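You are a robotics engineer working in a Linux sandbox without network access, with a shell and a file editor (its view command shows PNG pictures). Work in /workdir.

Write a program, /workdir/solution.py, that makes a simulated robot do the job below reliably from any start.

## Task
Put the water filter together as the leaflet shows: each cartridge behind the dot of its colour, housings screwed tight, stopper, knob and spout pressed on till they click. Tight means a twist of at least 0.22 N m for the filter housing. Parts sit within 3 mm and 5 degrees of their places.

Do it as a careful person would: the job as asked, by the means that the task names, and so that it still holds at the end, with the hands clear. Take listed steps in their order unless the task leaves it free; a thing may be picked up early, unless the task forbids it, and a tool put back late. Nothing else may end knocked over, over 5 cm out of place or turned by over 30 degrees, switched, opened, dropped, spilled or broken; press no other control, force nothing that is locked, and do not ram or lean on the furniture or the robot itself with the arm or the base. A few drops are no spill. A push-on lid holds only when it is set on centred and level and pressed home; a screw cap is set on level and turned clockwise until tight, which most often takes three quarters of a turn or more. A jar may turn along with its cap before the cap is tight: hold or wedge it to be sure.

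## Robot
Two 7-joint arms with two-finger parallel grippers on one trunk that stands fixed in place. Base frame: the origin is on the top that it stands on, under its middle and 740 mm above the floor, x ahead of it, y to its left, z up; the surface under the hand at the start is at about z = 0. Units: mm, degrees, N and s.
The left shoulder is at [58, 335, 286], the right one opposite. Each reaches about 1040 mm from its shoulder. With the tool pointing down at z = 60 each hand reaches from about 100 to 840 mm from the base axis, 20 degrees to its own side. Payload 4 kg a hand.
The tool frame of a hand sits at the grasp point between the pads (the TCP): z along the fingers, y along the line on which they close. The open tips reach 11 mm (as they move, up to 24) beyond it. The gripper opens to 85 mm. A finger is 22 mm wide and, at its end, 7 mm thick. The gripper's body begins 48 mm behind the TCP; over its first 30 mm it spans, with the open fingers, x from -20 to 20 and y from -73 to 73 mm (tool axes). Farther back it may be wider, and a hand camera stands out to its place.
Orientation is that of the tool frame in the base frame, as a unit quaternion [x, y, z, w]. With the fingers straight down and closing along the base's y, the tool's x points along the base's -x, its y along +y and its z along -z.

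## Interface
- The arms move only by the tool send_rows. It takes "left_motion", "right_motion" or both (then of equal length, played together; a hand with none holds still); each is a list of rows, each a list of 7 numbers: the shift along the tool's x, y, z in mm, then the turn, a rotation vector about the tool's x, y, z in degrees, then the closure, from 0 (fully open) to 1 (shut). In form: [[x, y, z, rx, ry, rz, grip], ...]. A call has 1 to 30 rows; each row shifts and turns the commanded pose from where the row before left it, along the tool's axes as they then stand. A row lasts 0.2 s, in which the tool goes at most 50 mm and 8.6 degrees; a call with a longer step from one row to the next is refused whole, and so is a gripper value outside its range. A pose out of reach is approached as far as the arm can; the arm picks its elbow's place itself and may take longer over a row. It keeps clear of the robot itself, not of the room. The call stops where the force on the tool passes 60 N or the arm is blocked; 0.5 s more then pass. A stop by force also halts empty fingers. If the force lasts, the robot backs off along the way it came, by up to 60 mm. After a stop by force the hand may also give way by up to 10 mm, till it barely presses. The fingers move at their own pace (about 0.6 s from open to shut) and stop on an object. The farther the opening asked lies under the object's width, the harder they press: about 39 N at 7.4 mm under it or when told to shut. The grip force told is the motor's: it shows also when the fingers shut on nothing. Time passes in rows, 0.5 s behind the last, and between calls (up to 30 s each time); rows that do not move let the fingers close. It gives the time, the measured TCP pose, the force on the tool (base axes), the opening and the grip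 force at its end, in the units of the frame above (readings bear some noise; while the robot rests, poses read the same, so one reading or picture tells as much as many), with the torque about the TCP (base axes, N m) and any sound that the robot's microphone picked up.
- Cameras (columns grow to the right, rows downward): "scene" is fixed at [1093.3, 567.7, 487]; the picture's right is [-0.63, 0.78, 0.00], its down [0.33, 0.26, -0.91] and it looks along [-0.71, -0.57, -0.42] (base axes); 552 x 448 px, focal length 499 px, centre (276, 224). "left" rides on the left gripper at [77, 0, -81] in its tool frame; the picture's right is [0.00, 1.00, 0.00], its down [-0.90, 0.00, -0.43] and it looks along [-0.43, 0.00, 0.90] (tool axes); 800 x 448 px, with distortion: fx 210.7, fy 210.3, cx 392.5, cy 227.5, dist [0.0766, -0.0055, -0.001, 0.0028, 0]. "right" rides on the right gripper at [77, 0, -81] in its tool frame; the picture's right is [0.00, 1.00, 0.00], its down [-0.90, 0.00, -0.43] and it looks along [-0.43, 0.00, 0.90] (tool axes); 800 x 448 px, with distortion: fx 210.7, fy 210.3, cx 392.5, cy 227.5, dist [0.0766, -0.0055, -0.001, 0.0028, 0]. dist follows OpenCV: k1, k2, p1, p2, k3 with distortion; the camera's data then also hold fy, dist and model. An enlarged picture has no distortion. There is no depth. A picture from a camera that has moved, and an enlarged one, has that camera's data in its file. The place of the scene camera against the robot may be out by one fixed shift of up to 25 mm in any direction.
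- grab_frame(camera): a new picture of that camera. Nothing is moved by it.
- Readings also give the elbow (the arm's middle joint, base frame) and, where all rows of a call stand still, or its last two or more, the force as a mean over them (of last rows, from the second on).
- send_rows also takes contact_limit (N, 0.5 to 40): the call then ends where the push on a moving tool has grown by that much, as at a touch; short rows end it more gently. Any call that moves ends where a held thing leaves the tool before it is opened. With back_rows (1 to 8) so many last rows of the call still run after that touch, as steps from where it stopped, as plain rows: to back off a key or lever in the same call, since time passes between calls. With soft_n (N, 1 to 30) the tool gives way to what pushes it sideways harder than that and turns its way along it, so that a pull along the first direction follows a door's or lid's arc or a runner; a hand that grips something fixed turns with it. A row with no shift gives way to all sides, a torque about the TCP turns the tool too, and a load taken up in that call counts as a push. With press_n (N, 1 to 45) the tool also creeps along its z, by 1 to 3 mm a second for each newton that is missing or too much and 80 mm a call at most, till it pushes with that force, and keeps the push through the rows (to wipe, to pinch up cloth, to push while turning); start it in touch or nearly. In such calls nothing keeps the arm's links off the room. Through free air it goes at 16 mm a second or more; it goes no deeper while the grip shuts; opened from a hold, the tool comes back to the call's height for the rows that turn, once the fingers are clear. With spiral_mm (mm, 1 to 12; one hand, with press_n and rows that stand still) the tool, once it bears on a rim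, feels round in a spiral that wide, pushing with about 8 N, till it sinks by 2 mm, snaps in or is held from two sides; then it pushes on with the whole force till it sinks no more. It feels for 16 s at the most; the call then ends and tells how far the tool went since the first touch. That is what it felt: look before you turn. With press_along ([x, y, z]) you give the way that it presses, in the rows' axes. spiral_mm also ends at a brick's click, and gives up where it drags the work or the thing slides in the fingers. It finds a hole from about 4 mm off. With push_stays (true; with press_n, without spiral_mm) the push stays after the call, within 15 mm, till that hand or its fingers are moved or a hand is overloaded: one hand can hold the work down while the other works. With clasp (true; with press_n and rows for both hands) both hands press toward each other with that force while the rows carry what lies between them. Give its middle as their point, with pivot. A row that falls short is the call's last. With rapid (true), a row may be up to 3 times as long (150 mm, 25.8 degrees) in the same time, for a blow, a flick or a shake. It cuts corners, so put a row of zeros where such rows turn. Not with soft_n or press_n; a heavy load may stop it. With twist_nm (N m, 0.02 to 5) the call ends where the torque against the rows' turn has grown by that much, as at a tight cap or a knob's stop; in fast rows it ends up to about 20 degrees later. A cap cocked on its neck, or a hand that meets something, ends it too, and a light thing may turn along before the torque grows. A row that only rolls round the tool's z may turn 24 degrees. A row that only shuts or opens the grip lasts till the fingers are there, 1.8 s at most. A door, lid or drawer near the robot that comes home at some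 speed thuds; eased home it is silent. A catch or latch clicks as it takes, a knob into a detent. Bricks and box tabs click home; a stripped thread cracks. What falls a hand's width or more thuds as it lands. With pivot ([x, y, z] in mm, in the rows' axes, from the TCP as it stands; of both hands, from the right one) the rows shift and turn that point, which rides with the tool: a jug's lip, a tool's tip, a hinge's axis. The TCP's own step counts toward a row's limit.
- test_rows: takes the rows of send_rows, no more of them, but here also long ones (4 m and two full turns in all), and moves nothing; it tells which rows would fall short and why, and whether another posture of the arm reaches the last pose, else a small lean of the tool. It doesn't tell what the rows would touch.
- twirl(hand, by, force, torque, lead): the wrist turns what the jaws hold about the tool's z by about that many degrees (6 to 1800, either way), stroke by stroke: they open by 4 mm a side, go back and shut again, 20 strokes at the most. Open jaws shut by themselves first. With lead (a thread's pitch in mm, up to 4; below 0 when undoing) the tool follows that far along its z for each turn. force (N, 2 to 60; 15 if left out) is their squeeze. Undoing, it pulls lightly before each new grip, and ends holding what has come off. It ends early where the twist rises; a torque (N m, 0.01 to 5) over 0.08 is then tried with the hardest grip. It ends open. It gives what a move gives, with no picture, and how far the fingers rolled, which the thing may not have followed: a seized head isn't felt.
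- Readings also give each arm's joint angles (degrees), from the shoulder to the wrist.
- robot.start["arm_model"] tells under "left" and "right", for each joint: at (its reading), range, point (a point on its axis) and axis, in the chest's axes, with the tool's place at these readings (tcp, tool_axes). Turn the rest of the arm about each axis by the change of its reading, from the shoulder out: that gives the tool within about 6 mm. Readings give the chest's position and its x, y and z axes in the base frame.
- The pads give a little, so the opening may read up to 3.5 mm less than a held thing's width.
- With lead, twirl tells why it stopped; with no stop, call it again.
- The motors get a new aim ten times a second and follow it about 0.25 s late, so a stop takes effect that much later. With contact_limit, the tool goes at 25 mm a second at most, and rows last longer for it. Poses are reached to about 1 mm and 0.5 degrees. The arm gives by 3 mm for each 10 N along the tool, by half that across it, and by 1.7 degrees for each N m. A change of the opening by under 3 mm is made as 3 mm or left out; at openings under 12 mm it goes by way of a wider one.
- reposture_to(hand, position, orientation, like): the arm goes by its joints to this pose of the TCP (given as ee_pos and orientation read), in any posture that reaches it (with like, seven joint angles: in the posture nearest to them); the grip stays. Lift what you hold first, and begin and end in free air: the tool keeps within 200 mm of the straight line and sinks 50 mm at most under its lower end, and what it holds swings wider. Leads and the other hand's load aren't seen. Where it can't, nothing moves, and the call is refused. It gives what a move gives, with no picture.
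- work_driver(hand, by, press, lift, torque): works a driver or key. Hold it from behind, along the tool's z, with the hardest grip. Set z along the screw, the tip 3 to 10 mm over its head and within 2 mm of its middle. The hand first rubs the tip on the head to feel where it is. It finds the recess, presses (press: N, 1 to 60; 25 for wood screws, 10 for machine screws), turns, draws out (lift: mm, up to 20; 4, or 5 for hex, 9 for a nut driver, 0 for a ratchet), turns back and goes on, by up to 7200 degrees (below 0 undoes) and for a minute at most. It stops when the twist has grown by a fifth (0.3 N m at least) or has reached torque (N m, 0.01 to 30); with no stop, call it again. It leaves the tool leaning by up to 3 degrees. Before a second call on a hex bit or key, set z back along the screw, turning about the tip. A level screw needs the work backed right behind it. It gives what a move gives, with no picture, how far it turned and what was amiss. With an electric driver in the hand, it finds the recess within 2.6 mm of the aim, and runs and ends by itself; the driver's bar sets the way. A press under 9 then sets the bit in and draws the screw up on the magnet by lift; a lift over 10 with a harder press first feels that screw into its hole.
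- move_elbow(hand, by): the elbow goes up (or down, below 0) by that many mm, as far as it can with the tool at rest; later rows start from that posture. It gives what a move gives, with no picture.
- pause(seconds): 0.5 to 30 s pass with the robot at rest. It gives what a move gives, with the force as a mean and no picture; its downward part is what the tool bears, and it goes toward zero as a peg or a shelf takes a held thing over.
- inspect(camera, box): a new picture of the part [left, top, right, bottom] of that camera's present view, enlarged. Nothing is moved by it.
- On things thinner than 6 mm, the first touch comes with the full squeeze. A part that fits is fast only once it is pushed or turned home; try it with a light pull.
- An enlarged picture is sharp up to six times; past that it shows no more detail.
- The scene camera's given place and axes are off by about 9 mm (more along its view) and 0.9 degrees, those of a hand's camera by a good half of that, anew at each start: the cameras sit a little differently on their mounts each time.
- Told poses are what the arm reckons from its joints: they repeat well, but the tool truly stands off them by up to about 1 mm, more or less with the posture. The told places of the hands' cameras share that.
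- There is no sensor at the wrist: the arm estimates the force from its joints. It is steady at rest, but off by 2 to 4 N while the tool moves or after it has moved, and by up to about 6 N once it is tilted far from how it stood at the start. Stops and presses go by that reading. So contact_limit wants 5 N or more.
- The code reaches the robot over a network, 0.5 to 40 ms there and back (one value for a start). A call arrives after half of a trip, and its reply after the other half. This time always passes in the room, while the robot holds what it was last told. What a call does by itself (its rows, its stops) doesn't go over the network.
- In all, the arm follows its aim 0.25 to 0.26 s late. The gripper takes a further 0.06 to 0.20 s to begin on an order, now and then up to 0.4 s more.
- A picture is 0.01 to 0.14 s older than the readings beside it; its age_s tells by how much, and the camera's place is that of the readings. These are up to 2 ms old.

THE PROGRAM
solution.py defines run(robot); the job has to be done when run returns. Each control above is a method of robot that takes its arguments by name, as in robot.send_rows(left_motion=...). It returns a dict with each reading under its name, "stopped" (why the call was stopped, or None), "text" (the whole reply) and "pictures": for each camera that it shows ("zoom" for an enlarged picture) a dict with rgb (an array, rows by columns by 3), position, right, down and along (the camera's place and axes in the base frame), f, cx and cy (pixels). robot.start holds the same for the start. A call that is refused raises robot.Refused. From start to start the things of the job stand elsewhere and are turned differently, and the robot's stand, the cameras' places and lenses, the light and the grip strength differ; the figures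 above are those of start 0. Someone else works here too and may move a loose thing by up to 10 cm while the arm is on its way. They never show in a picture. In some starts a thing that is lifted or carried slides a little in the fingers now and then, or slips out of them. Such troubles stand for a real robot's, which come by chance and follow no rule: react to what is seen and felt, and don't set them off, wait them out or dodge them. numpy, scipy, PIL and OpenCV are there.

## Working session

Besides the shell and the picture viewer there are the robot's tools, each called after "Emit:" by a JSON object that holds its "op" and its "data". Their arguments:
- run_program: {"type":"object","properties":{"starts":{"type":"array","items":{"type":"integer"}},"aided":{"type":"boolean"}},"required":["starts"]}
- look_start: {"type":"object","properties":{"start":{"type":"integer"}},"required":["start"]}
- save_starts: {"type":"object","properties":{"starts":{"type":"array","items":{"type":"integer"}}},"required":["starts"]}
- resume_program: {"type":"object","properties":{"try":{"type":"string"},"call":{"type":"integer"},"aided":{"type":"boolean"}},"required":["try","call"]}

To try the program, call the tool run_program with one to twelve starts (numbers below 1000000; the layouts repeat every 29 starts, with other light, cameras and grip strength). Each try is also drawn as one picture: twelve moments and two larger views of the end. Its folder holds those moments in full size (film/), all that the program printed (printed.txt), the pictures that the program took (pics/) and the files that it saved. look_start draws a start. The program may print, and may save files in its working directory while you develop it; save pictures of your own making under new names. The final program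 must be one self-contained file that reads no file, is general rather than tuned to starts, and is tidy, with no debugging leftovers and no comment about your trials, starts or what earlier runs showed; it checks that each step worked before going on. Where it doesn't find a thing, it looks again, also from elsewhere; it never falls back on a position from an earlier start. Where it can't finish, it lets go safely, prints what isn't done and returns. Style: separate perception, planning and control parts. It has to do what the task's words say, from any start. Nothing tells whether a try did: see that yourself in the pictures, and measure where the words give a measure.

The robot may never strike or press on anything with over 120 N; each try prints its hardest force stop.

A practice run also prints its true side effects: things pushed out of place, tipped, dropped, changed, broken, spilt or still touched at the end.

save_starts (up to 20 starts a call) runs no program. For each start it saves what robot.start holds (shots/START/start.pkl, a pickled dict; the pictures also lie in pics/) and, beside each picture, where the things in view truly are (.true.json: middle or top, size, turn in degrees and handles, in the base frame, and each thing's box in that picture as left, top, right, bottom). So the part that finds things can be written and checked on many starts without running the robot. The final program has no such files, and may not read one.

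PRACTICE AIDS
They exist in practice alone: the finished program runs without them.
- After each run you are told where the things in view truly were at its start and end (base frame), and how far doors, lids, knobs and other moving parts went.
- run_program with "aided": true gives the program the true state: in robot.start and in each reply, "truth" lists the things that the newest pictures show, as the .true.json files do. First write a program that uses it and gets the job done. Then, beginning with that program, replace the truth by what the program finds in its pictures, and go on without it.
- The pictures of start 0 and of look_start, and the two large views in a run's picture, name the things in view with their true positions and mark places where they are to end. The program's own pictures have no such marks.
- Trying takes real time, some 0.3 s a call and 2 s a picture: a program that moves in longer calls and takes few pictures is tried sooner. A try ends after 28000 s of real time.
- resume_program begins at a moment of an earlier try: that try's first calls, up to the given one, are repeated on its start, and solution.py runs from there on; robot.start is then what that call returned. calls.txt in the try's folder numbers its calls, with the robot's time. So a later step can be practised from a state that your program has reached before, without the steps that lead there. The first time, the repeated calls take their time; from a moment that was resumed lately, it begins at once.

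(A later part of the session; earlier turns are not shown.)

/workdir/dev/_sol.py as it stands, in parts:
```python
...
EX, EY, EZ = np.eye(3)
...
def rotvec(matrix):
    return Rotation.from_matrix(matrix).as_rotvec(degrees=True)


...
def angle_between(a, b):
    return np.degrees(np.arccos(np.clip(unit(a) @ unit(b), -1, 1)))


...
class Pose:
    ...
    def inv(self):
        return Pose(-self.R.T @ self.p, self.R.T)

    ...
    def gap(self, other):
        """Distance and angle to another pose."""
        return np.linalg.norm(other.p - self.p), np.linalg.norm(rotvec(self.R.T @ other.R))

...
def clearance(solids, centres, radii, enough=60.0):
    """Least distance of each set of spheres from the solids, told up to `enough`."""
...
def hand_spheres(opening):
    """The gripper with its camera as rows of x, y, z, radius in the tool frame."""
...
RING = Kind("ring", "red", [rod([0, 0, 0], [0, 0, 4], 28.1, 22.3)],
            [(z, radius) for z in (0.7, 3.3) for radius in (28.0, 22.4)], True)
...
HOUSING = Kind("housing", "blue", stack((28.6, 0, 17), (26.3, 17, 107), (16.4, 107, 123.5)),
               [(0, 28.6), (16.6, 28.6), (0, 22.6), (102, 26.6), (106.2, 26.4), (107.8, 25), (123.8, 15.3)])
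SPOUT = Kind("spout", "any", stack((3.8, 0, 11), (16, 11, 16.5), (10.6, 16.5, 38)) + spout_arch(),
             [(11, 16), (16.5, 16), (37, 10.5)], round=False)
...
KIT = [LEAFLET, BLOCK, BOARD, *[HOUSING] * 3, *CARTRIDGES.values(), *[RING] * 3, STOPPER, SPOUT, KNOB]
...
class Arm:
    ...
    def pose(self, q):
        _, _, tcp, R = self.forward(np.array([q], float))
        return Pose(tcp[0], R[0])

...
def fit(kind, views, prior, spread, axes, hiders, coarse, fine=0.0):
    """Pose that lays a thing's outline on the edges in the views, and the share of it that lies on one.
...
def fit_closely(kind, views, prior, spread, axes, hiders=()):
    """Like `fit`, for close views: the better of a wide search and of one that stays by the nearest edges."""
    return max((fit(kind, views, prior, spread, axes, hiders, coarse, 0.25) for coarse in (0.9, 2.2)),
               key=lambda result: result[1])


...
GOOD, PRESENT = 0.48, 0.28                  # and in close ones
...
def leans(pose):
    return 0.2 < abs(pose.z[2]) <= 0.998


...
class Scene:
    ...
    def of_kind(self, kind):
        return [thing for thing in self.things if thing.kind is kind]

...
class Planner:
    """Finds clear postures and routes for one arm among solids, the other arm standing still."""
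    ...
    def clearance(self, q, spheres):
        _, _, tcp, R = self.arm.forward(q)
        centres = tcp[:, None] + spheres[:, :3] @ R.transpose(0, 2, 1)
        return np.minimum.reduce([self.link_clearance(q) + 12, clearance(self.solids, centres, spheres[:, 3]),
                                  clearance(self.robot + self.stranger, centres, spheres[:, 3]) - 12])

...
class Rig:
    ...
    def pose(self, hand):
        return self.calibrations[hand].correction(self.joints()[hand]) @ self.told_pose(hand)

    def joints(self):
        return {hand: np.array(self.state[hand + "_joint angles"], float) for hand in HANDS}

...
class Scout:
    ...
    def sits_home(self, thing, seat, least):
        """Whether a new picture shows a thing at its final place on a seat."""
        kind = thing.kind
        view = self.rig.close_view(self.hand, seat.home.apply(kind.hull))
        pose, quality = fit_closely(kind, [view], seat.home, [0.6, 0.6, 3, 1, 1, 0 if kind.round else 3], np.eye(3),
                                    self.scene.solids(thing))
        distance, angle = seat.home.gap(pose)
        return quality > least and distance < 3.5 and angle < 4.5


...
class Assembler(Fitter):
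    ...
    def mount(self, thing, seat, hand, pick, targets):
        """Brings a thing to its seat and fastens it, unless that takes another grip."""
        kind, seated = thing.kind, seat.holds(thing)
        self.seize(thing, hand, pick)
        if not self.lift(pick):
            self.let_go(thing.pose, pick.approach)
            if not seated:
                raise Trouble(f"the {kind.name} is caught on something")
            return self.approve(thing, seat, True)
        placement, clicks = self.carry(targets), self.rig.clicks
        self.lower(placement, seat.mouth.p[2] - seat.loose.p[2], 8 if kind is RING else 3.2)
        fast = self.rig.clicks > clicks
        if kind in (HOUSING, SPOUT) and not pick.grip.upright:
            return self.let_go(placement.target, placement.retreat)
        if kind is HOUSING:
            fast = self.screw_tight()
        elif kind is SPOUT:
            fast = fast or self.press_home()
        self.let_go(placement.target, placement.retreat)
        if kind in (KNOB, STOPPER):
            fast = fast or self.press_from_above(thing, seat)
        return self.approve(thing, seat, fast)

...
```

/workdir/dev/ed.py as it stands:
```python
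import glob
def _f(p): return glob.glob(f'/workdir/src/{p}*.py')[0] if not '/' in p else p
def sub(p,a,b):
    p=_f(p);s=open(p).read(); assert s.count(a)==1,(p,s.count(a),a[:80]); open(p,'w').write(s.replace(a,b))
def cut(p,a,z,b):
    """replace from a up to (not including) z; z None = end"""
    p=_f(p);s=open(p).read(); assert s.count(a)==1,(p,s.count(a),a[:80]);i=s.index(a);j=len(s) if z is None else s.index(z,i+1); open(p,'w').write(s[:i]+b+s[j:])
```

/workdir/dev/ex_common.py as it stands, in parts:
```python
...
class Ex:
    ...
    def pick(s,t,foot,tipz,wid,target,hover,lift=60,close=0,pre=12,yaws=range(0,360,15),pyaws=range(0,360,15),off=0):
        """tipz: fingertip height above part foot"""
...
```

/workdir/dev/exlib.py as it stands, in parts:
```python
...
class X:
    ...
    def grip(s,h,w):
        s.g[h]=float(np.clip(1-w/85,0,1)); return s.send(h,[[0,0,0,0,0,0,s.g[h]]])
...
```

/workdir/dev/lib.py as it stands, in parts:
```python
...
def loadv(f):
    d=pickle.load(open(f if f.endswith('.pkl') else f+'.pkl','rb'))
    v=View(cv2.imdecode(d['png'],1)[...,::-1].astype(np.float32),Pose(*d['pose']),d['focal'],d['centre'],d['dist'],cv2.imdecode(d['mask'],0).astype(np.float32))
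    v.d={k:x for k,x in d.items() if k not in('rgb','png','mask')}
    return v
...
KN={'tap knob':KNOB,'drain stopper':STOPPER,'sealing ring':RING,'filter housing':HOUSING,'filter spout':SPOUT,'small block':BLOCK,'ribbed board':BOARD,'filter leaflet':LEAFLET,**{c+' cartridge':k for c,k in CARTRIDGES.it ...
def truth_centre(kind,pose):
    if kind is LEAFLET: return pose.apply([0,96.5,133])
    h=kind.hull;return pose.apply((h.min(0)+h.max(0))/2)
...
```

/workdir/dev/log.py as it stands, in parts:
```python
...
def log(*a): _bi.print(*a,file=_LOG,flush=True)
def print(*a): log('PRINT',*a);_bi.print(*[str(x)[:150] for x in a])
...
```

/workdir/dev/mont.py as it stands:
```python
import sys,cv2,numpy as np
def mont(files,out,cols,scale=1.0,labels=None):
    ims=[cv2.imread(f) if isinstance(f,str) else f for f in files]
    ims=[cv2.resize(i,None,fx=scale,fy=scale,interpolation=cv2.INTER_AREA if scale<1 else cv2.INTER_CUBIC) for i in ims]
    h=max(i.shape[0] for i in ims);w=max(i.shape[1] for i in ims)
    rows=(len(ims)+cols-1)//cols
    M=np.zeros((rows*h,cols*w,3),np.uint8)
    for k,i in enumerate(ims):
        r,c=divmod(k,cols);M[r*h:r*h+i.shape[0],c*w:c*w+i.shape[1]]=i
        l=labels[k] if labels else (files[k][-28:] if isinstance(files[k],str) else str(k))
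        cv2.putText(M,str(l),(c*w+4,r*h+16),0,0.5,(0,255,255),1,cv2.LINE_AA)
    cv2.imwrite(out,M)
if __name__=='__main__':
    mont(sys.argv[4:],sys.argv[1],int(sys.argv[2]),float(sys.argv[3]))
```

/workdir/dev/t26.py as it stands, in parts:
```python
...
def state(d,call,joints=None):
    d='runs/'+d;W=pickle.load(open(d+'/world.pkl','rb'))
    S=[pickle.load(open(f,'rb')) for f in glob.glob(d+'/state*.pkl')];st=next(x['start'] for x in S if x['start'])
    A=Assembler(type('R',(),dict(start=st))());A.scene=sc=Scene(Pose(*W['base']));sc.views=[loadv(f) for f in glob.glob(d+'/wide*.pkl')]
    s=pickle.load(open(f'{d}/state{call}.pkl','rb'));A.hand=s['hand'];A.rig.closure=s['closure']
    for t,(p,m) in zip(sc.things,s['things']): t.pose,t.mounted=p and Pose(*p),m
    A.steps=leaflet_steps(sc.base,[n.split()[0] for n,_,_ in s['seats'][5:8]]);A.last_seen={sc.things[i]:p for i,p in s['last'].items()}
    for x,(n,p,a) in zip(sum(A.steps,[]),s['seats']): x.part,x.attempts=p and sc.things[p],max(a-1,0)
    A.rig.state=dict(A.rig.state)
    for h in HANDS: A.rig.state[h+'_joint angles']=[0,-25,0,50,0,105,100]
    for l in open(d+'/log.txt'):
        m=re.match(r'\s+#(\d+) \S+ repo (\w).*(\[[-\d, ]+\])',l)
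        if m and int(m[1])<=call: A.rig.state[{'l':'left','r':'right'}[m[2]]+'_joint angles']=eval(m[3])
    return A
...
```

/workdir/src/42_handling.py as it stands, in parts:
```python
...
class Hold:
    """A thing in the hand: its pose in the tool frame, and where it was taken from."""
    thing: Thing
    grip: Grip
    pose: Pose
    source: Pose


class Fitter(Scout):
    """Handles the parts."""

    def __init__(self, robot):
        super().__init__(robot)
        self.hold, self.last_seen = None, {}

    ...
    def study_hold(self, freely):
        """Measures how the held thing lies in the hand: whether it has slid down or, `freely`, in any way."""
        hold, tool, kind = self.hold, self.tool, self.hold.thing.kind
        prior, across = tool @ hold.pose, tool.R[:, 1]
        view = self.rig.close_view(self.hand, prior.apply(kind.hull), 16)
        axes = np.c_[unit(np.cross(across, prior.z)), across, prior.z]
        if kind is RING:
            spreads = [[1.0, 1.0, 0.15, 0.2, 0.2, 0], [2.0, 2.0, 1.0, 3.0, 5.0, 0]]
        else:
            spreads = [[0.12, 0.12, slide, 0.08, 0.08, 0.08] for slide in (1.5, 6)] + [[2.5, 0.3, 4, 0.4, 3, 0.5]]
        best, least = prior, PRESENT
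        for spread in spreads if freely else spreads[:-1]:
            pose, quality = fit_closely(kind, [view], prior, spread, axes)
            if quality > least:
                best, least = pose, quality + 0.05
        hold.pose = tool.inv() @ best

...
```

View /workdir/dev/o/m.png

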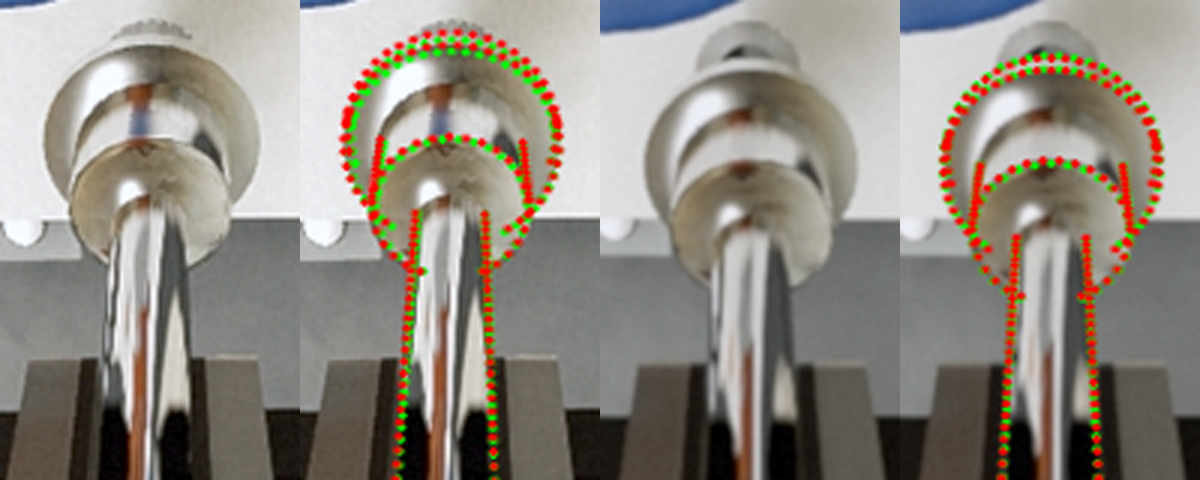

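```bash
cd /workdir && cat > dev/t54.py <<'E'
"""in-hand pictures of all runs: slide-only fits against free ones"""
import sys,os,re;sys.path.insert(0,'dev')
from lib import *
np.set_printoptions(precision=1)
K={k.name:k for k in KIT};part=int(sys.argv[1]);N=0
for d in [d for d in sorted(glob.glob('runs/0*')) if d>'runs/029' and os.path.exists(d+'/log.txt')][part::2]:
    L=open(d+'/log.txt').read()
    for m in re.finditer(r'> lower\n\s+fit(\d+) (.*?) v1 q(\S+) d\[(.*?)\].*\n\s+fit\d+ .*? v1 q(\S+) d\[(.*?)\]',L):
        if m[2]=='ring': continue
        N+=1;z=max(abs(float(m[4].split()[2])),abs(float(m[6].split()[2])));q=max(float(m[3]),float(m[5]))
        if z<2.5 and q>GOOD: continue
        v=loadv(f'{d}/fit{m[1]}');k=K[v.d['kind']];pr=Pose(*v.d['prior']);ax=v.d['axes']
        T=[t for t in v.d['truth'] if KN.get(t['name']) is k];t=T and min(T,key=lambda t:np.linalg.norm(truth_centre(k,pr)-t['centre']))
        out=[];slid=None
        for nm,st,sp in (('s1',0,[0.12,0.12,1.5,.08,.08,.08]),('s6',0,[0.12,0.12,6,.08,.08,.08]),('F0',0,[2.5,.3,4,.4,3,.5]),('Fs',1,[2.5,.3,4,.4,3,.5])):
            p,q=fit_closely(k,[v],slid if st else pr,sp,ax)
            if nm=='s6': slid=p
            out.append(f"{nm} q{q:.2f} {((truth_centre(k,p)-truth_centre(k,pr))@ax)[[0,2]]} r{(rotvec(p.R@pr.R.T)@ax)[1]:.0f}")
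        print(d[5:].replace('_start','_'),m[1],k.name[:7],' | '.join(out),'| TRUE',t and ((np.array(t['centre'])-truth_centre(k,pr))@ax)[[0,2]],t and t['tilt'],'/%.0f'%angle_between(pr.z,EZ),flush=True)
print('of',N)
E
export OMP_NUM_THREADS=1; (python3 dev/t54.py 0 > dev/o/s0.txt 2>&1 & python3 dev/t54.py 1 > dev/o/s1.txt 2>&1; wait); sort dev/o/s0.txt dev/o/s1.txt | sed 's/ \+/ /g' | cut -c1-200
python3 - <<'E'
import sys;sys.path.insert(0,'dev')
from t26 import *
A=state('044_start203',398);h=[t for t in A.scene.of_kind(HOUSING) if not t.mounted][0];print(h.pose.p)
P=Planner(A.rig.arms,A.rig.joints(),'right',h.solids);q=np.linspace([23,31,-21,105,-47,61,138],[74,31,0,91,0,59,136],30)
print('room to the housing on the way',P.clearance(q,hand_spheres(68.6)).min())
E
```

```text
029_103 073 spout s1 q0.21 [-0. 1.3] r-0 | s6 q0.21 [-0. 1.3] r-0 | F0 q0.56 [-3.1 1.6] r-2 | Fs q0.59 [-3.2 1.7] r-3 | TRUE [-0.3 2.5] 95 /96
029_103 078 spout s1 q0.40 [-0. -1.5] r-0 | s6 q0.40 [-0. -1.5] r-0 | F0 q0.63 [-1.4 -0.6] r-5 | Fs q0.61 [-1.7 -2.3] r-4 | TRUE [-0.9 1.8] 101 /96
029_116 081 spout s1 q0.56 [0. 0.8] r-0 | s6 q0.54 [0. 4.4] r-0 | F0 q0.70 [ 1. -1.8] r-2 | Fs q0.70 [-0.2 0.1] r-3 | TRUE [1.8 0.4] 0 /0
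029_118 055 housing s1 q0.47 [-0. -1.3] r-0 | s6 q0.51 [-0. -1.5] r-0 | F0 q0.73 [-0.6 0.1] r-0 | Fs q0.74 [-0.6 0. ] r-0 | TRUE [0.1 1.4] 1 /0
029_122 055 housing s1 q0.39 [0.1 3. ] r0 | s6 q0.38 [0.1 3. ] r0 | F0 q0.75 [ 1.6 -0.4] r-0 | Fs q0.76 [1.5 0.3] r-0 | TRUE [1.3 1.3] 1 /0
029_91 054 housing s1 q0.45 [-0.6 0.6] r0 | s6 q0.45 [-0.6 0.6] r0 | F0 q0.68 [0.5 0.2] r-2 | Fs q0.68 [0.5 0.2] r-2 | TRUE [ 1.4 -0.2] 2 /0
029_91 070 housing s1 q0.67 [ 0. -4.3] r-0 | s6 q0.67 [ 0. -4.3] r-0 | F0 q0.66 [ 2.1 -1.6] r-4 | Fs q0.65 [ 2.6 -3.5] r-3 | TRUE [-0.2 -3.8] 0 /0
029_91 076 housing s1 q0.42 [-0.1 3. ] r-0 | s6 q0.41 [-0.1 3. ] r-0 | F0 q0.72 [-1.2 1.1] r0 | Fs q0.72 [-1.2 1.5] r0 | TRUE [-0.5 1.3] 1 /0
031_131 055 housing s1 q0.40 [0. 0.1] r-0 | s6 q0.45 [-0. 1.9] r-0 | F0 q0.69 [0.7 0. ] r-0 | Fs q0.70 [0.7 0.1] r-0 | TRUE [0. 1.2] 0 /0
031_131 090 housing s1 q0.59 [ 0. -3.9] r-0 | s6 q0.59 [ 0. -3.9] r-0 | F0 q0.65 [-0.1 -3.7] r-0 | Fs q0.65 [-0. -3.8] r-0 | TRUE [-0.7 -3.5] 0 /0
031_131 102 housing s1 q0.47 [ 0. -0.5] r0 | s6 q0.45 [ 0. -0.8] r0 | F0 q0.71 [-1.3 -0.4] r2 | Fs q0.71 [-1.3 -0.4] r2 | TRUE [-1.2 0.2] 2 /0
031_131 107 housing s1 q0.63 [0.4 3.3] r0 | s6 q0.63 [0.4 3.4] r0 | F0 q0.65 [0.8 3.2] r-1 | Fs q0.65 [0.8 3.2] r-1 | TRUE [-0.5 1.6] 1 /0
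031_133 010 stopper s1 q0.56 [-0. -4.] r-0 | s6 q0.56 [-0. -4.] r-0 | F0 q0.59 [-0.7 -3. ] r-1 | Fs q0.58 [-0.6 -3.2] r-1 | TRUE [-0.6 -3.5] 0 /0
031_133 055 housing s1 q0.43 [0. 2.1] r0 | s6 q0.43 [-0. 2.2] r-0 | F0 q0.64 [2.4 2.2] r-3 | Fs q0.64 [2.4 2.5] r-3 | TRUE [-0.8 1.3] 1 /0
031_133 061 housing s1 q0.50 [-0. -1.9] r-0 | s6 q0.50 [ 0. -3.5] r-0 | F0 q0.70 [ 0.8 -4.8] r-0 | Fs q0.69 [ 0.8 -5. ] r-0 | TRUE [ 0.5 -4.9] 0 /0
031_133 070 housing s1 q0.38 [0. 1.8] r0 | s6 q0.39 [0. 2.1] r0 | F0 q0.67 [ 1.4 -0.4] r-0 | Fs q0.67 [ 1.4 -0.2] r-0 | TRUE [0.7 0.8] 0 /0
031_134 055 housing s1 q0.35 [ 0. -1.] r-0 | s6 q0.37 [-0. -2.5] r-0 | F0 q0.64 [ 2.1 -1.4] r-3 | Fs q0.73 [-1. -0.7] r0 | TRUE [-1.6 0.7] 0 /0
031_134 064 housing s1 q0.43 [-0. 3.2] r-0 | s6 q0.43 [-0. 3.2] r-0 | F0 q0.61 [-2.2 1.2] r2 | Fs q0.61 [-2.2 1.6] r2 | TRUE [-1.1 1.3] 1 /0
037_131 009 housing s1 q0.68 [ 0. -4.7] r-0 | s6 q0.68 [ 0. -4.7] r-0 | F0 q0.71 [-0.1 -4.6] r-0 | Fs q0.71 [-0.1 -4.6] r-0 | TRUE [-0.4 -4.4] 1 /0
037_131 021 housing s1 q0.37 [-0. 2.7] r-0 | s6 q0.36 [-0. 2.7] r-0 | F0 q0.65 [-1.7 1.1] r0 | Fs q0.65 [-1.7 1.1] r0 | TRUE [-0.7 1.6] 0 /0
038_135 055 housing s1 q0.65 [-0. -8.8] r0 | s6 q0.65 [-0. -8.8] r0 | F0 q0.67 [-0.2 -8.8] r0 | Fs q0.67 [-0.2 -8.8] r0 | TRUE [-0.9 -7.6] 1 /0
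038_136 088 spout s1 q0.67 [ 0. -12.3] r-0 | s6 q0.67 [ 0. -12.2] r-0 | F0 q0.69 [ -0.1 -14.1] r-1 | Fs q0.69 [ -0.1 -14. ] r-1 | TRUE [ 1.4 -12.1] 1 /0
038_137 061 housing s1 q0.68 [-0. 3.7] r-0 | s6 q0.70 [-0. 3.8] r-0 | F0 q0.76 [-1. 2.] r-0 | Fs q0.76 [-1. 2.] r-0 | TRUE [-0.7 1.7] 0 /0
039_142 055 housing s1 q0.40 [-0. 1.2] r0 | s6 q0.42 [-0. 2.6] r-0 | F0 q0.76 [ 1.2 -0.2] r-0 | Fs q0.79 [1.2 0.1] r-0 | TRUE [0.9 0.5] 0 /0
039_143 073 spout s1 q0.48 [0. 1.8] r0 | s6 q0.48 [0. 1.8] r0 | F0 q0.60 [-0.6 1.4] r-1 | Fs q0.60 [-0.6 1.4] r-1 | TRUE [-0.2 3.4] 1 /0
039_144 061 housing s1 q0.47 [0. 1.1] r0 | s6 q0.47 [0. 1.1] r0 | F0 q0.55 [0.8 1.5] r0 | Fs q0.55 [0.8 1.5] r0 | TRUE [0.2 0.8] 1 /0
040_147 025 stopper s1 q0.57 [-0. 3.1] r-0 | s6 q0.57 [-0. 3.1] r-0 | F0 q0.65 [-0.9 0.6] r-1 | Fs q0.64 [-0.8 0.8] r-1 | TRUE [-1.1 1. ] 1 /0
040_147 121 housing s1 q0.51 [0. 3.3] r-0 | s6 q0.51 [-0. 3.4] r-0 | F0 q0.79 [-1.4 2.1] r0 | Fs q0.78 [-1.2 2.1] r0 | TRUE [0.1 2.2] 0 /0
040_147 126 housing s1 q0.50 [ 0.1 -5. ] r-0 | s6 q0.50 [ 0.1 -5. ] r-0 | F0 q0.71 [ 1.1 -6.5] r-0 | Fs q0.71 [ 1. -6.2] r-0 | TRUE [ 1. -5.9] 1 /0
040_147 132 spout s1 q0.41 [0. 0.5] r-0 | s6 q0.43 [0. 2.4] r-0 | F0 q0.69 [-0.2 -0.2] r-3 | Fs q0.73 [-0.2 -0.1] r-3 | TRUE [1.1 0.6] 0 /0
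041_153 026 knob s1 q0.45 [-0.9 4.7] r0 | s6 q0.40 [-0.6 6.1] r-0 | F0 q0.70 [-1.3 2.7] r2 | Fs q0.70 [-1.2 2.7] r2 | TRUE [-0.8 0.1] 91 /90
041_153 031 knob s1 q0.43 [ 0. -2.4] r0 | s6 q0.42 [ 0. -2.5] r-0 | F0 q0.86 [ 1.3 -0.2] r-11 | Fs q0.86 [ 1.3 -0.3] r-11 | TRUE [ 1.1 -2. ] 13 /0
041_153 049 stopper s1 q0.49 [-0. 4.4] r0 | s6 q0.49 [-0. 4.3] r0 | F0 q0.68 [-2.2 -0.2] r0 | Fs q0.68 [-2.1 -0. ] r1 | TRUE [-2.4 -0.5] 3 /0
041_153 073 orange s1 q0.56 [-0. 3.] r-0 | s6 q0.56 [-0.1 3. ] r-0 | F0 q0.83 [-2.6 1.8] r1 | Fs q0.83 [-2.6 1.8] r1 | TRUE [-1.8 1.2] 180 /0
041_153 117 spout s1 q0.23 [-0. -0.4] r0 | s6 q0.23 [-0. -0.4] r0 | F0 q0.58 [-1.9 1.6] r1 | Fs q0.58 [-1.9 1.6] r1 | TRUE [-3.3 1.8] 94 /96
041_153 122 spout s1 q0.36 [-0. -0.1] r0 | s6 q0.37 [-0. -0.1] r0 | F0 q0.65 [-1.2 -0.7] r-4 | Fs q0.67 [-1.1 -0.3] r-5 | TRUE [-0.8 1.5] 101 /96
041_154 057 stopper s1 q0.69 [-0.1 3.3] r-0 | s6 q0.69 [-0. 3.3] r0 | F0 q0.73 [-1.5 1.6] r0 | Fs q0.73 [-1.4 1.8] r0 | TRUE [-1.1 1. ] 1 /0
041_154 098 housing s1 q0.66 [-0. -6.2] r0 | s6 q0.66 [-0. -6.2] r0 | F0 q0.70 [-0.4 -5.7] r0 | Fs q0.69 [-0.3 -5.8] r0 | TRUE [-0.4 -5.6] 0 /0
041_156 156 stopper s1 q0.56 [-0. 3.6] r-0 | s6 q0.57 [-0. 3.7] r0 | F0 q0.59 [-1. 1.2] r-2 | Fs q0.60 [-0.3 3.2] r0 | TRUE [1.1 1.1] 2 /0
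043_158 006 stopper s1 q0.26 [0. 0.1] r-0 | s6 q0.26 [0. 0.1] r-0 | F0 q0.35 [ 3.3 -0.5] r1 | Fs q0.35 [ 3.4 -0.6] r1 | TRUE [0.7 9.2] 90 /90
043_158 033 stopper s1 q0.64 [ 0. -2.7] r-0 | s6 q0.65 [ 0. -2.7] r-0 | F0 q0.64 [ 0.1 -2.7] r-0 | Fs q0.66 [ 0.2 -2.8] r-0 | TRUE [-1.4 -2.5] 92 /90
043_159 020 stopper s1 q0.30 [ 0. -0.6] r0 | s6 q0.20 [-0. 9.3] r0 | F0 q0.32 [ 2.2 -1. ] r0 | Fs q0.19 [-1. 9.4] r-0 | TRUE [ 1.6 10. ] 89 /90
043_159 025 stopper s1 q0.48 [-0. 4.7] r0 | s6 q0.48 [-0. 4.7] r0 | F0 q0.50 [-1.4 1.5] r0 | Fs q0.51 [-0.6 3.7] r1 | TRUE [-1.1 10.3] 179 /0
043_159 042 stopper s1 q0.58 [-0.8 4.7] r-0 | s6 q0.53 [-0.6 6. ] r-0 | F0 q0.72 [-1.1 3.3] r-2 | Fs q0.72 [-0.8 4.4] r-0 | TRUE [-1. -0.9] 90 /90
043_159 103 housing s1 q0.40 [-0. -4.1] r-0 | s6 q0.40 [-0. -4.2] r-0 | F0 q0.72 [-1.8 -1.4] r0 | Fs q0.72 [-1.8 -1.6] r0 | TRUE [-2.1 -0.2] 0 /0
043_160 096 housing s1 q0.59 [-0.1 2.8] r-0 | s6 q0.59 [-0.1 2.9] r-0 | F0 q0.78 [-1.8 2.2] r1 | Fs q0.79 [-1.9 2. ] r1 | TRUE [-0.4 1.8] 0 /0
043_161 004 stopper s1 q0.26 [0. 0.3] r-0 | s6 q0.19 [ 0. 10.3] r-0 | F0 q0.37 [ 3.9 -0.4] r1 | Fs q0.18 [-0.7 10.4] r1 | TRUE [ 0.5 11. ] 90 /90
043_161 069 stopper s1 q0.46 [-0. 5.6] r0 | s6 q0.45 [-0. 5.6] r0 | F0 q0.73 [-3.6 -0.4] r11 | Fs q0.71 [-0.7 2.7] r1 | TRUE [-1.2 1.1] 1 /0
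044_200 055 housing s1 q0.38 [0.3 2.8] r0 | s6 q0.37 [0.2 3.2] r0 | F0 q0.72 [ 1.7 -0.8] r0 | Fs q0.72 [ 1.7 -0.8] r0 | TRUE [] [] /0
044_202 072 housing s1 q0.48 [-0.1 2.1] r-0 | s6 q0.47 [-0.1 2.4] r-0 | F0 q0.69 [-1.2 0.8] r0 | Fs q0.69 [-1.2 0.9] r0 | TRUE [] [] /0
044_204 104 housing s1 q0.67 [-0. -3.2] r0 | s6 q0.67 [-0. -3.2] r0 | F0 q0.67 [-0.1 -3.3] r0 | Fs q0.68 [-0. -3.4] r0 | TRUE [] [] /0
044_205 065 housing s1 q0.47 [-0. -4.3] r0 | s6 q0.47 [ 0. -4.4] r0 | F0 q0.73 [-0.6 -4.8] r1 | Fs q0.71 [-0.6 -4.9] r1 | TRUE [] [] /0
044_205 074 housing s1 q0.67 [-0. -4.9] r0 | s6 q0.68 [-0. -4.9] r0 | F0 q0.69 [ 0. -5.2] r0 | Fs q0.69 [ 0.1 -5.3] r0 | TRUE [] [] /1
044_205 085 housing s1 q0.35 [-0. -0.7] r-0 | s6 q0.35 [-0. -0.9] r-0 | F0 q0.72 [ 0.3 -0.2] r-2 | Fs q0.71 [ 0.4 -0.2] r-2 | TRUE [] [] /0
044_205 091 spout s1 q0.59 [-0. -8.1] r0 | s6 q0.59 [-0. -8.1] r0 | F0 q0.65 [-2. -3.8] r1 | Fs q0.65 [-1.6 -4.6] r1 | TRUE [] [] /0
044_205 101 spout s1 q0.40 [-0. 0.1] r0 | s6 q0.44 [0. 2.1] r-0 | F0 q0.58 [-1.7 1.1] r-3 | Fs q0.58 [-1.7 1.1] r-3 | TRUE [] [] /0
044_206 061 housing s1 q0.36 [0. 1.1] r-0 | s6 q0.38 [ -0. -19.6] r-0 | F0 q0.55 [ -0.4 -15.1] r-4 | Fs q0.56 [ -0.3 -18.9] r-3 | TRUE [] [] /0
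044_206 077 housing s1 q0.45 [-0. -0.4] r-0 | s6 q0.45 [-0. -0.4] r0 | F0 q0.62 [0.5 0.3] r1 | Fs q0.62 [0.4 0.3] r1 | TRUE [] [] /91
of 182
of 230
[191.09 135.18   0.  ]
room to the housing on the way 25.294592054335517
```

```bash
cd /workdir && python3 - <<'E'
import sys;sys.path.insert(0,'dev')
from ed import *
sub('42','''        """Measures how the held thing lies in the hand: whether it has slid down or, `freely`, in any way."""''',
'''        """Measures how far the held thing has slid and, `freely` or where it seems to have moved, how it leans."""''')
sub('42','''        for spread in spreads if freely else spreads[:-1]:
            pose, quality = fit_closely(kind, [view], prior, spread, axes)
            if quality > least:
                best, least = pose, quality + 0.05
''','''        for spread in spreads:
            if spread is spreads[-1] and not freely and least > GOOD + 0.04 and best.gap(prior)[0] < 2.5:
                break
            pose, quality = fit_closely(kind, [view], prior, spread, axes)
            if quality > least:
                best, least = pose, quality + 0.04
''')
sub('42','''    pose: Pose
    source: Pose

''','''    pose: Pose
    source: Pose

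    @property
    def shifted(self):
        """Whether the thing has slid or tilted too far to be turned by this grip."""
        distance, angle = self.pose.gap(self.grip.pose.inv())
        return distance > 7 or angle > 1.5

''')
sub('50','''        if kind in (HOUSING, SPOUT) and not pick.grip.upright:
''','''        if (kind in (HOUSING, SPOUT) and not pick.grip.upright) or (kind is HOUSING and self.hold.shifted):
''')
sub('41','''        return quality > least and distance < 3.5 and angle < 4.5''','''        return quality > least and distance < (6 if kind is RING else 3.5) and angle < 4.5''')
E
grep -n "def study_hold" -A22 src/42_handling.py; cat dev/mb.sh; sed -n 1,40p dev/mock.py | cut -c1-200
```

```text
124:    def study_hold(self, freely):
125-        """Measures how far the held thing has slid and, `freely` or where it seems to have moved, how it leans."""
126-        hold, tool, kind = self.hold, self.tool, self.hold.thing.kind
127-        prior, across = tool @ hold.pose, tool.R[:, 1]
128-        view = self.rig.close_view(self.hand, prior.apply(kind.hull), 16)
129-        axes = np.c_[unit(np.cross(across, prior.z)), across, prior.z]
130-        if kind is RING:
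131-            spreads = [[1.0, 1.0, 0.15, 0.2, 0.2, 0], [2.0, 2.0, 1.0, 3.0, 5.0, 0]]
132-        else:
133-            spreads = [[0.12, 0.12, slide, 0.08, 0.08, 0.08] for slide in (1.5, 6)] + [[2.5, 0.3, 4, 0.4, 3, 0.5]]
134-        best, least = prior, PRESENT
135-        for spread in spreads:
136-            if spread is spreads[-1] and not freely and least > GOOD + 0.04 and best.gap(prior)[0] < 2.5:
137-                break
138-            pose, quality = fit_closely(kind, [view], prior, spread, axes)
139-            if quality > least:
140-                best, least = pose, quality + 0.04
141-        hold.pose = tool.inv() @ best
142-
143-    def carry(self, targets):
144-        """Brings the held thing over the easiest of the targets."""
145-        hold, kind = self.hold, self.hold.thing.kind
146-        planner = self.planner(without=hold.thing)
# usage: sh dev/mb.sh outfile level seeds...   (background)
cd /workdir; o=$1; l=$2; shift; shift; echo "$@" | tr ' ' '\n' | xargs -P2 -n1 timeout 900 python3 dev/mock.py $l > $o 2>&1; echo DONE >> $o
"""kinematic stand-in: python3 dev/mock.py <trouble level> <seed...>   (layout = seed % 29)"""
import os;os.environ['OMP_NUM_THREADS']=os.environ['OPENBLAS_NUM_THREADS']='1'
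import sys,time,traceback;sys.path.insert(0,'/workdir/dev')
from lib import *
import sol,layouts
cv2.setNumThreads(1)
VERB=os.environ.get('V')
class Refused(Exception): pass
def base_of(L,st):
    f=f'dev/o/base{L}.pkl'
    if not os.path.exists(f):
        r=type('R',(),dict(start=st))();b=find_base(list(Rig(r).lenses.values()));pickle.dump((b.p,b.R),open(f,'wb'))
    b=Pose(*pickle.load(open(f,'rb')));yaw=round(heading(b.R[:,0])/45)*45
    c=min([(500,-35),(450,-35),(550,-35),(378,117),(335,100),(335,0),(335,-100)],key=lambda c:np.hypot(*(b.p[:2]-c)))
    return flat_pose(*(c if np.hypot(*(b.p[:2]-c))<22 else b.p[:2]),yaw)
class Mock:
    Refused=Refused
    def __init__(s,seed,level):
        L=seed%29;s.rng=np.random.default_rng(seed);s.level=level;s.start=st=pickle.load(open(f'shots/{L}/start.pkl','rb'));s.base=base_of(L,st);s.notes=[]
        chest=Pose(st['chest position'],np.array(st['chest axes']).T);s.arms={h:Arm(st['arm_model'][h],chest) for h in HANDS}
        s.q={h:np.array(st[h+'_joint angles']) for h in HANDS};s.w={h:85. for h in HANDS};s.held=None;s.T=[];s.t=0;s.n=0;s.left=dict(move=level,slip=level);s.seats=sum(leaflet_steps(s.base,list(CARTRI
        for t in sorted(layouts.things(L),key=lambda t:t['tilt']>20):
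            k=KN[t['name']];c=np.array(t['centre'])
            if t['tilt']<20 or k is LEAFLET:
                P=Pose(np.zeros(3),turn(EZ,t['yaw']));P=P.shifted(c-truth_centre(k,P));P.p[2]=HOLDERS[k][1] if k in HOLDERS and t['foot_top_z'][0]>5 else 0;s.T.append(Thing(k,P))
            elif seed<58:
                R=fallen(k)[0].R if k is HOUSING else pickle.load(open('dev/o/sp45.pkl' if t['tilt']<97 else 'dev/o/sp41.pkl','rb'))[1]
                P=resting(k,turn(EZ,t['yaw']-heading(R[:,2 if k is HOUSING else 0]))@R);s.T.append(Thing(k,P.shifted((c-truth_centre(k,P))*[1,1,0])))
            else: s.T.append(x:=Thing(k));s.scatter(x,c,3,fallen(k)[:-1] if k is not SPOUT else fallen(k)[::6]+fallen(k)[1::6],False)
        for k in dict.fromkeys(KIT):
            for _ in range(KIT.count(k)-sum(t.kind is k for t in s.T)):
                s.T.append(x:=Thing(k));s.notes.append('invented '+k.name)
                if k is BOARD: R=[t.pose for t in s.T if t.kind is RING];x.pose=Pose(np.mean([r.p for r in R],0)*[1,1,0],R[0].R)
                else: s.scatter(x,s.base.apply([-250,-100,0]),200,standing(k),False)
    def solids(s,without=None): return [x for t in s.T if t.pose and t is not without and not (s.held and t is s.held[1]) for x in t.solids]
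    def scatter(s,t,c,reach,rests,deck=True):
        for i in range(3000):
            a,r=s.rng.random(2);P=Pose(c*[1,1,0]+turn(EZ,360*a)[0]*(reach+i/25)*r**.5)@rests[s.rng.integers(len(rests))];l=s.base.local(P.apply(t.kind.middle))
            if deck and abs(l[0])<150 and abs(l[1])<55: P=P.raised(DECK)
            pts=P.apply(t.kind.skin if t.kind in LEVELS else t.kind.hull)
```

```bash
cd /workdir && awk 'length>120' src/*.py | head; wc -l src/*.py; diff -r src bak/src_07 | head -150
```

```text
   164 src/00_head.py
    58 src/10_models.py
    74 src/11_kinds.py
   107 src/12_kin.py
   182 src/20_views.py
   100 src/21_base.py
   155 src/22_fit.py
   249 src/23_scene.py
   161 src/31_world.py
   293 src/32_grips.py
   124 src/40_control.py
   204 src/41_looking.py
   278 src/42_handling.py
   196 src/50_job.py
  2345 total
diff -r src/41_looking.py bak/src_07/41_looking.py
204c204
<         return quality > least and distance < (6 if kind is RING else 3.5) and angle < 4.5
---
>         return quality > least and distance < 3.5 and angle < 4.5
diff -r src/42_handling.py bak/src_07/42_handling.py
21,26d20
<     @property
<     def shifted(self):
<         """Whether the thing has slid or tilted too far to be turned by this grip."""
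<         distance, angle = self.pose.gap(self.grip.pose.inv())
<         return distance > 7 or angle > 1.5
< 
125c119
<         """Measures how far the held thing has slid and, `freely` or where it seems to have moved, how it leans."""
---
>         """Measures how the held thing lies in the hand: whether it has slid down or, `freely`, in any way."""
135,137c129
<         for spread in spreads:
<             if spread is spreads[-1] and not freely and least > GOOD + 0.04 and best.gap(prior)[0] < 2.5:
<                 break
---
>         for spread in spreads if freely else spreads[:-1]:
140c132
<                 best, least = pose, quality + 0.04
---
>                 best, least = pose, quality + 0.05
diff -r src/50_job.py bak/src_07/50_job.py
105c105
<         if (kind in (HOUSING, SPOUT) and not pick.grip.upright) or (kind is HOUSING and self.hold.shifted):
---
>         if kind in (HOUSING, SPOUT) and not pick.grip.upright:
```

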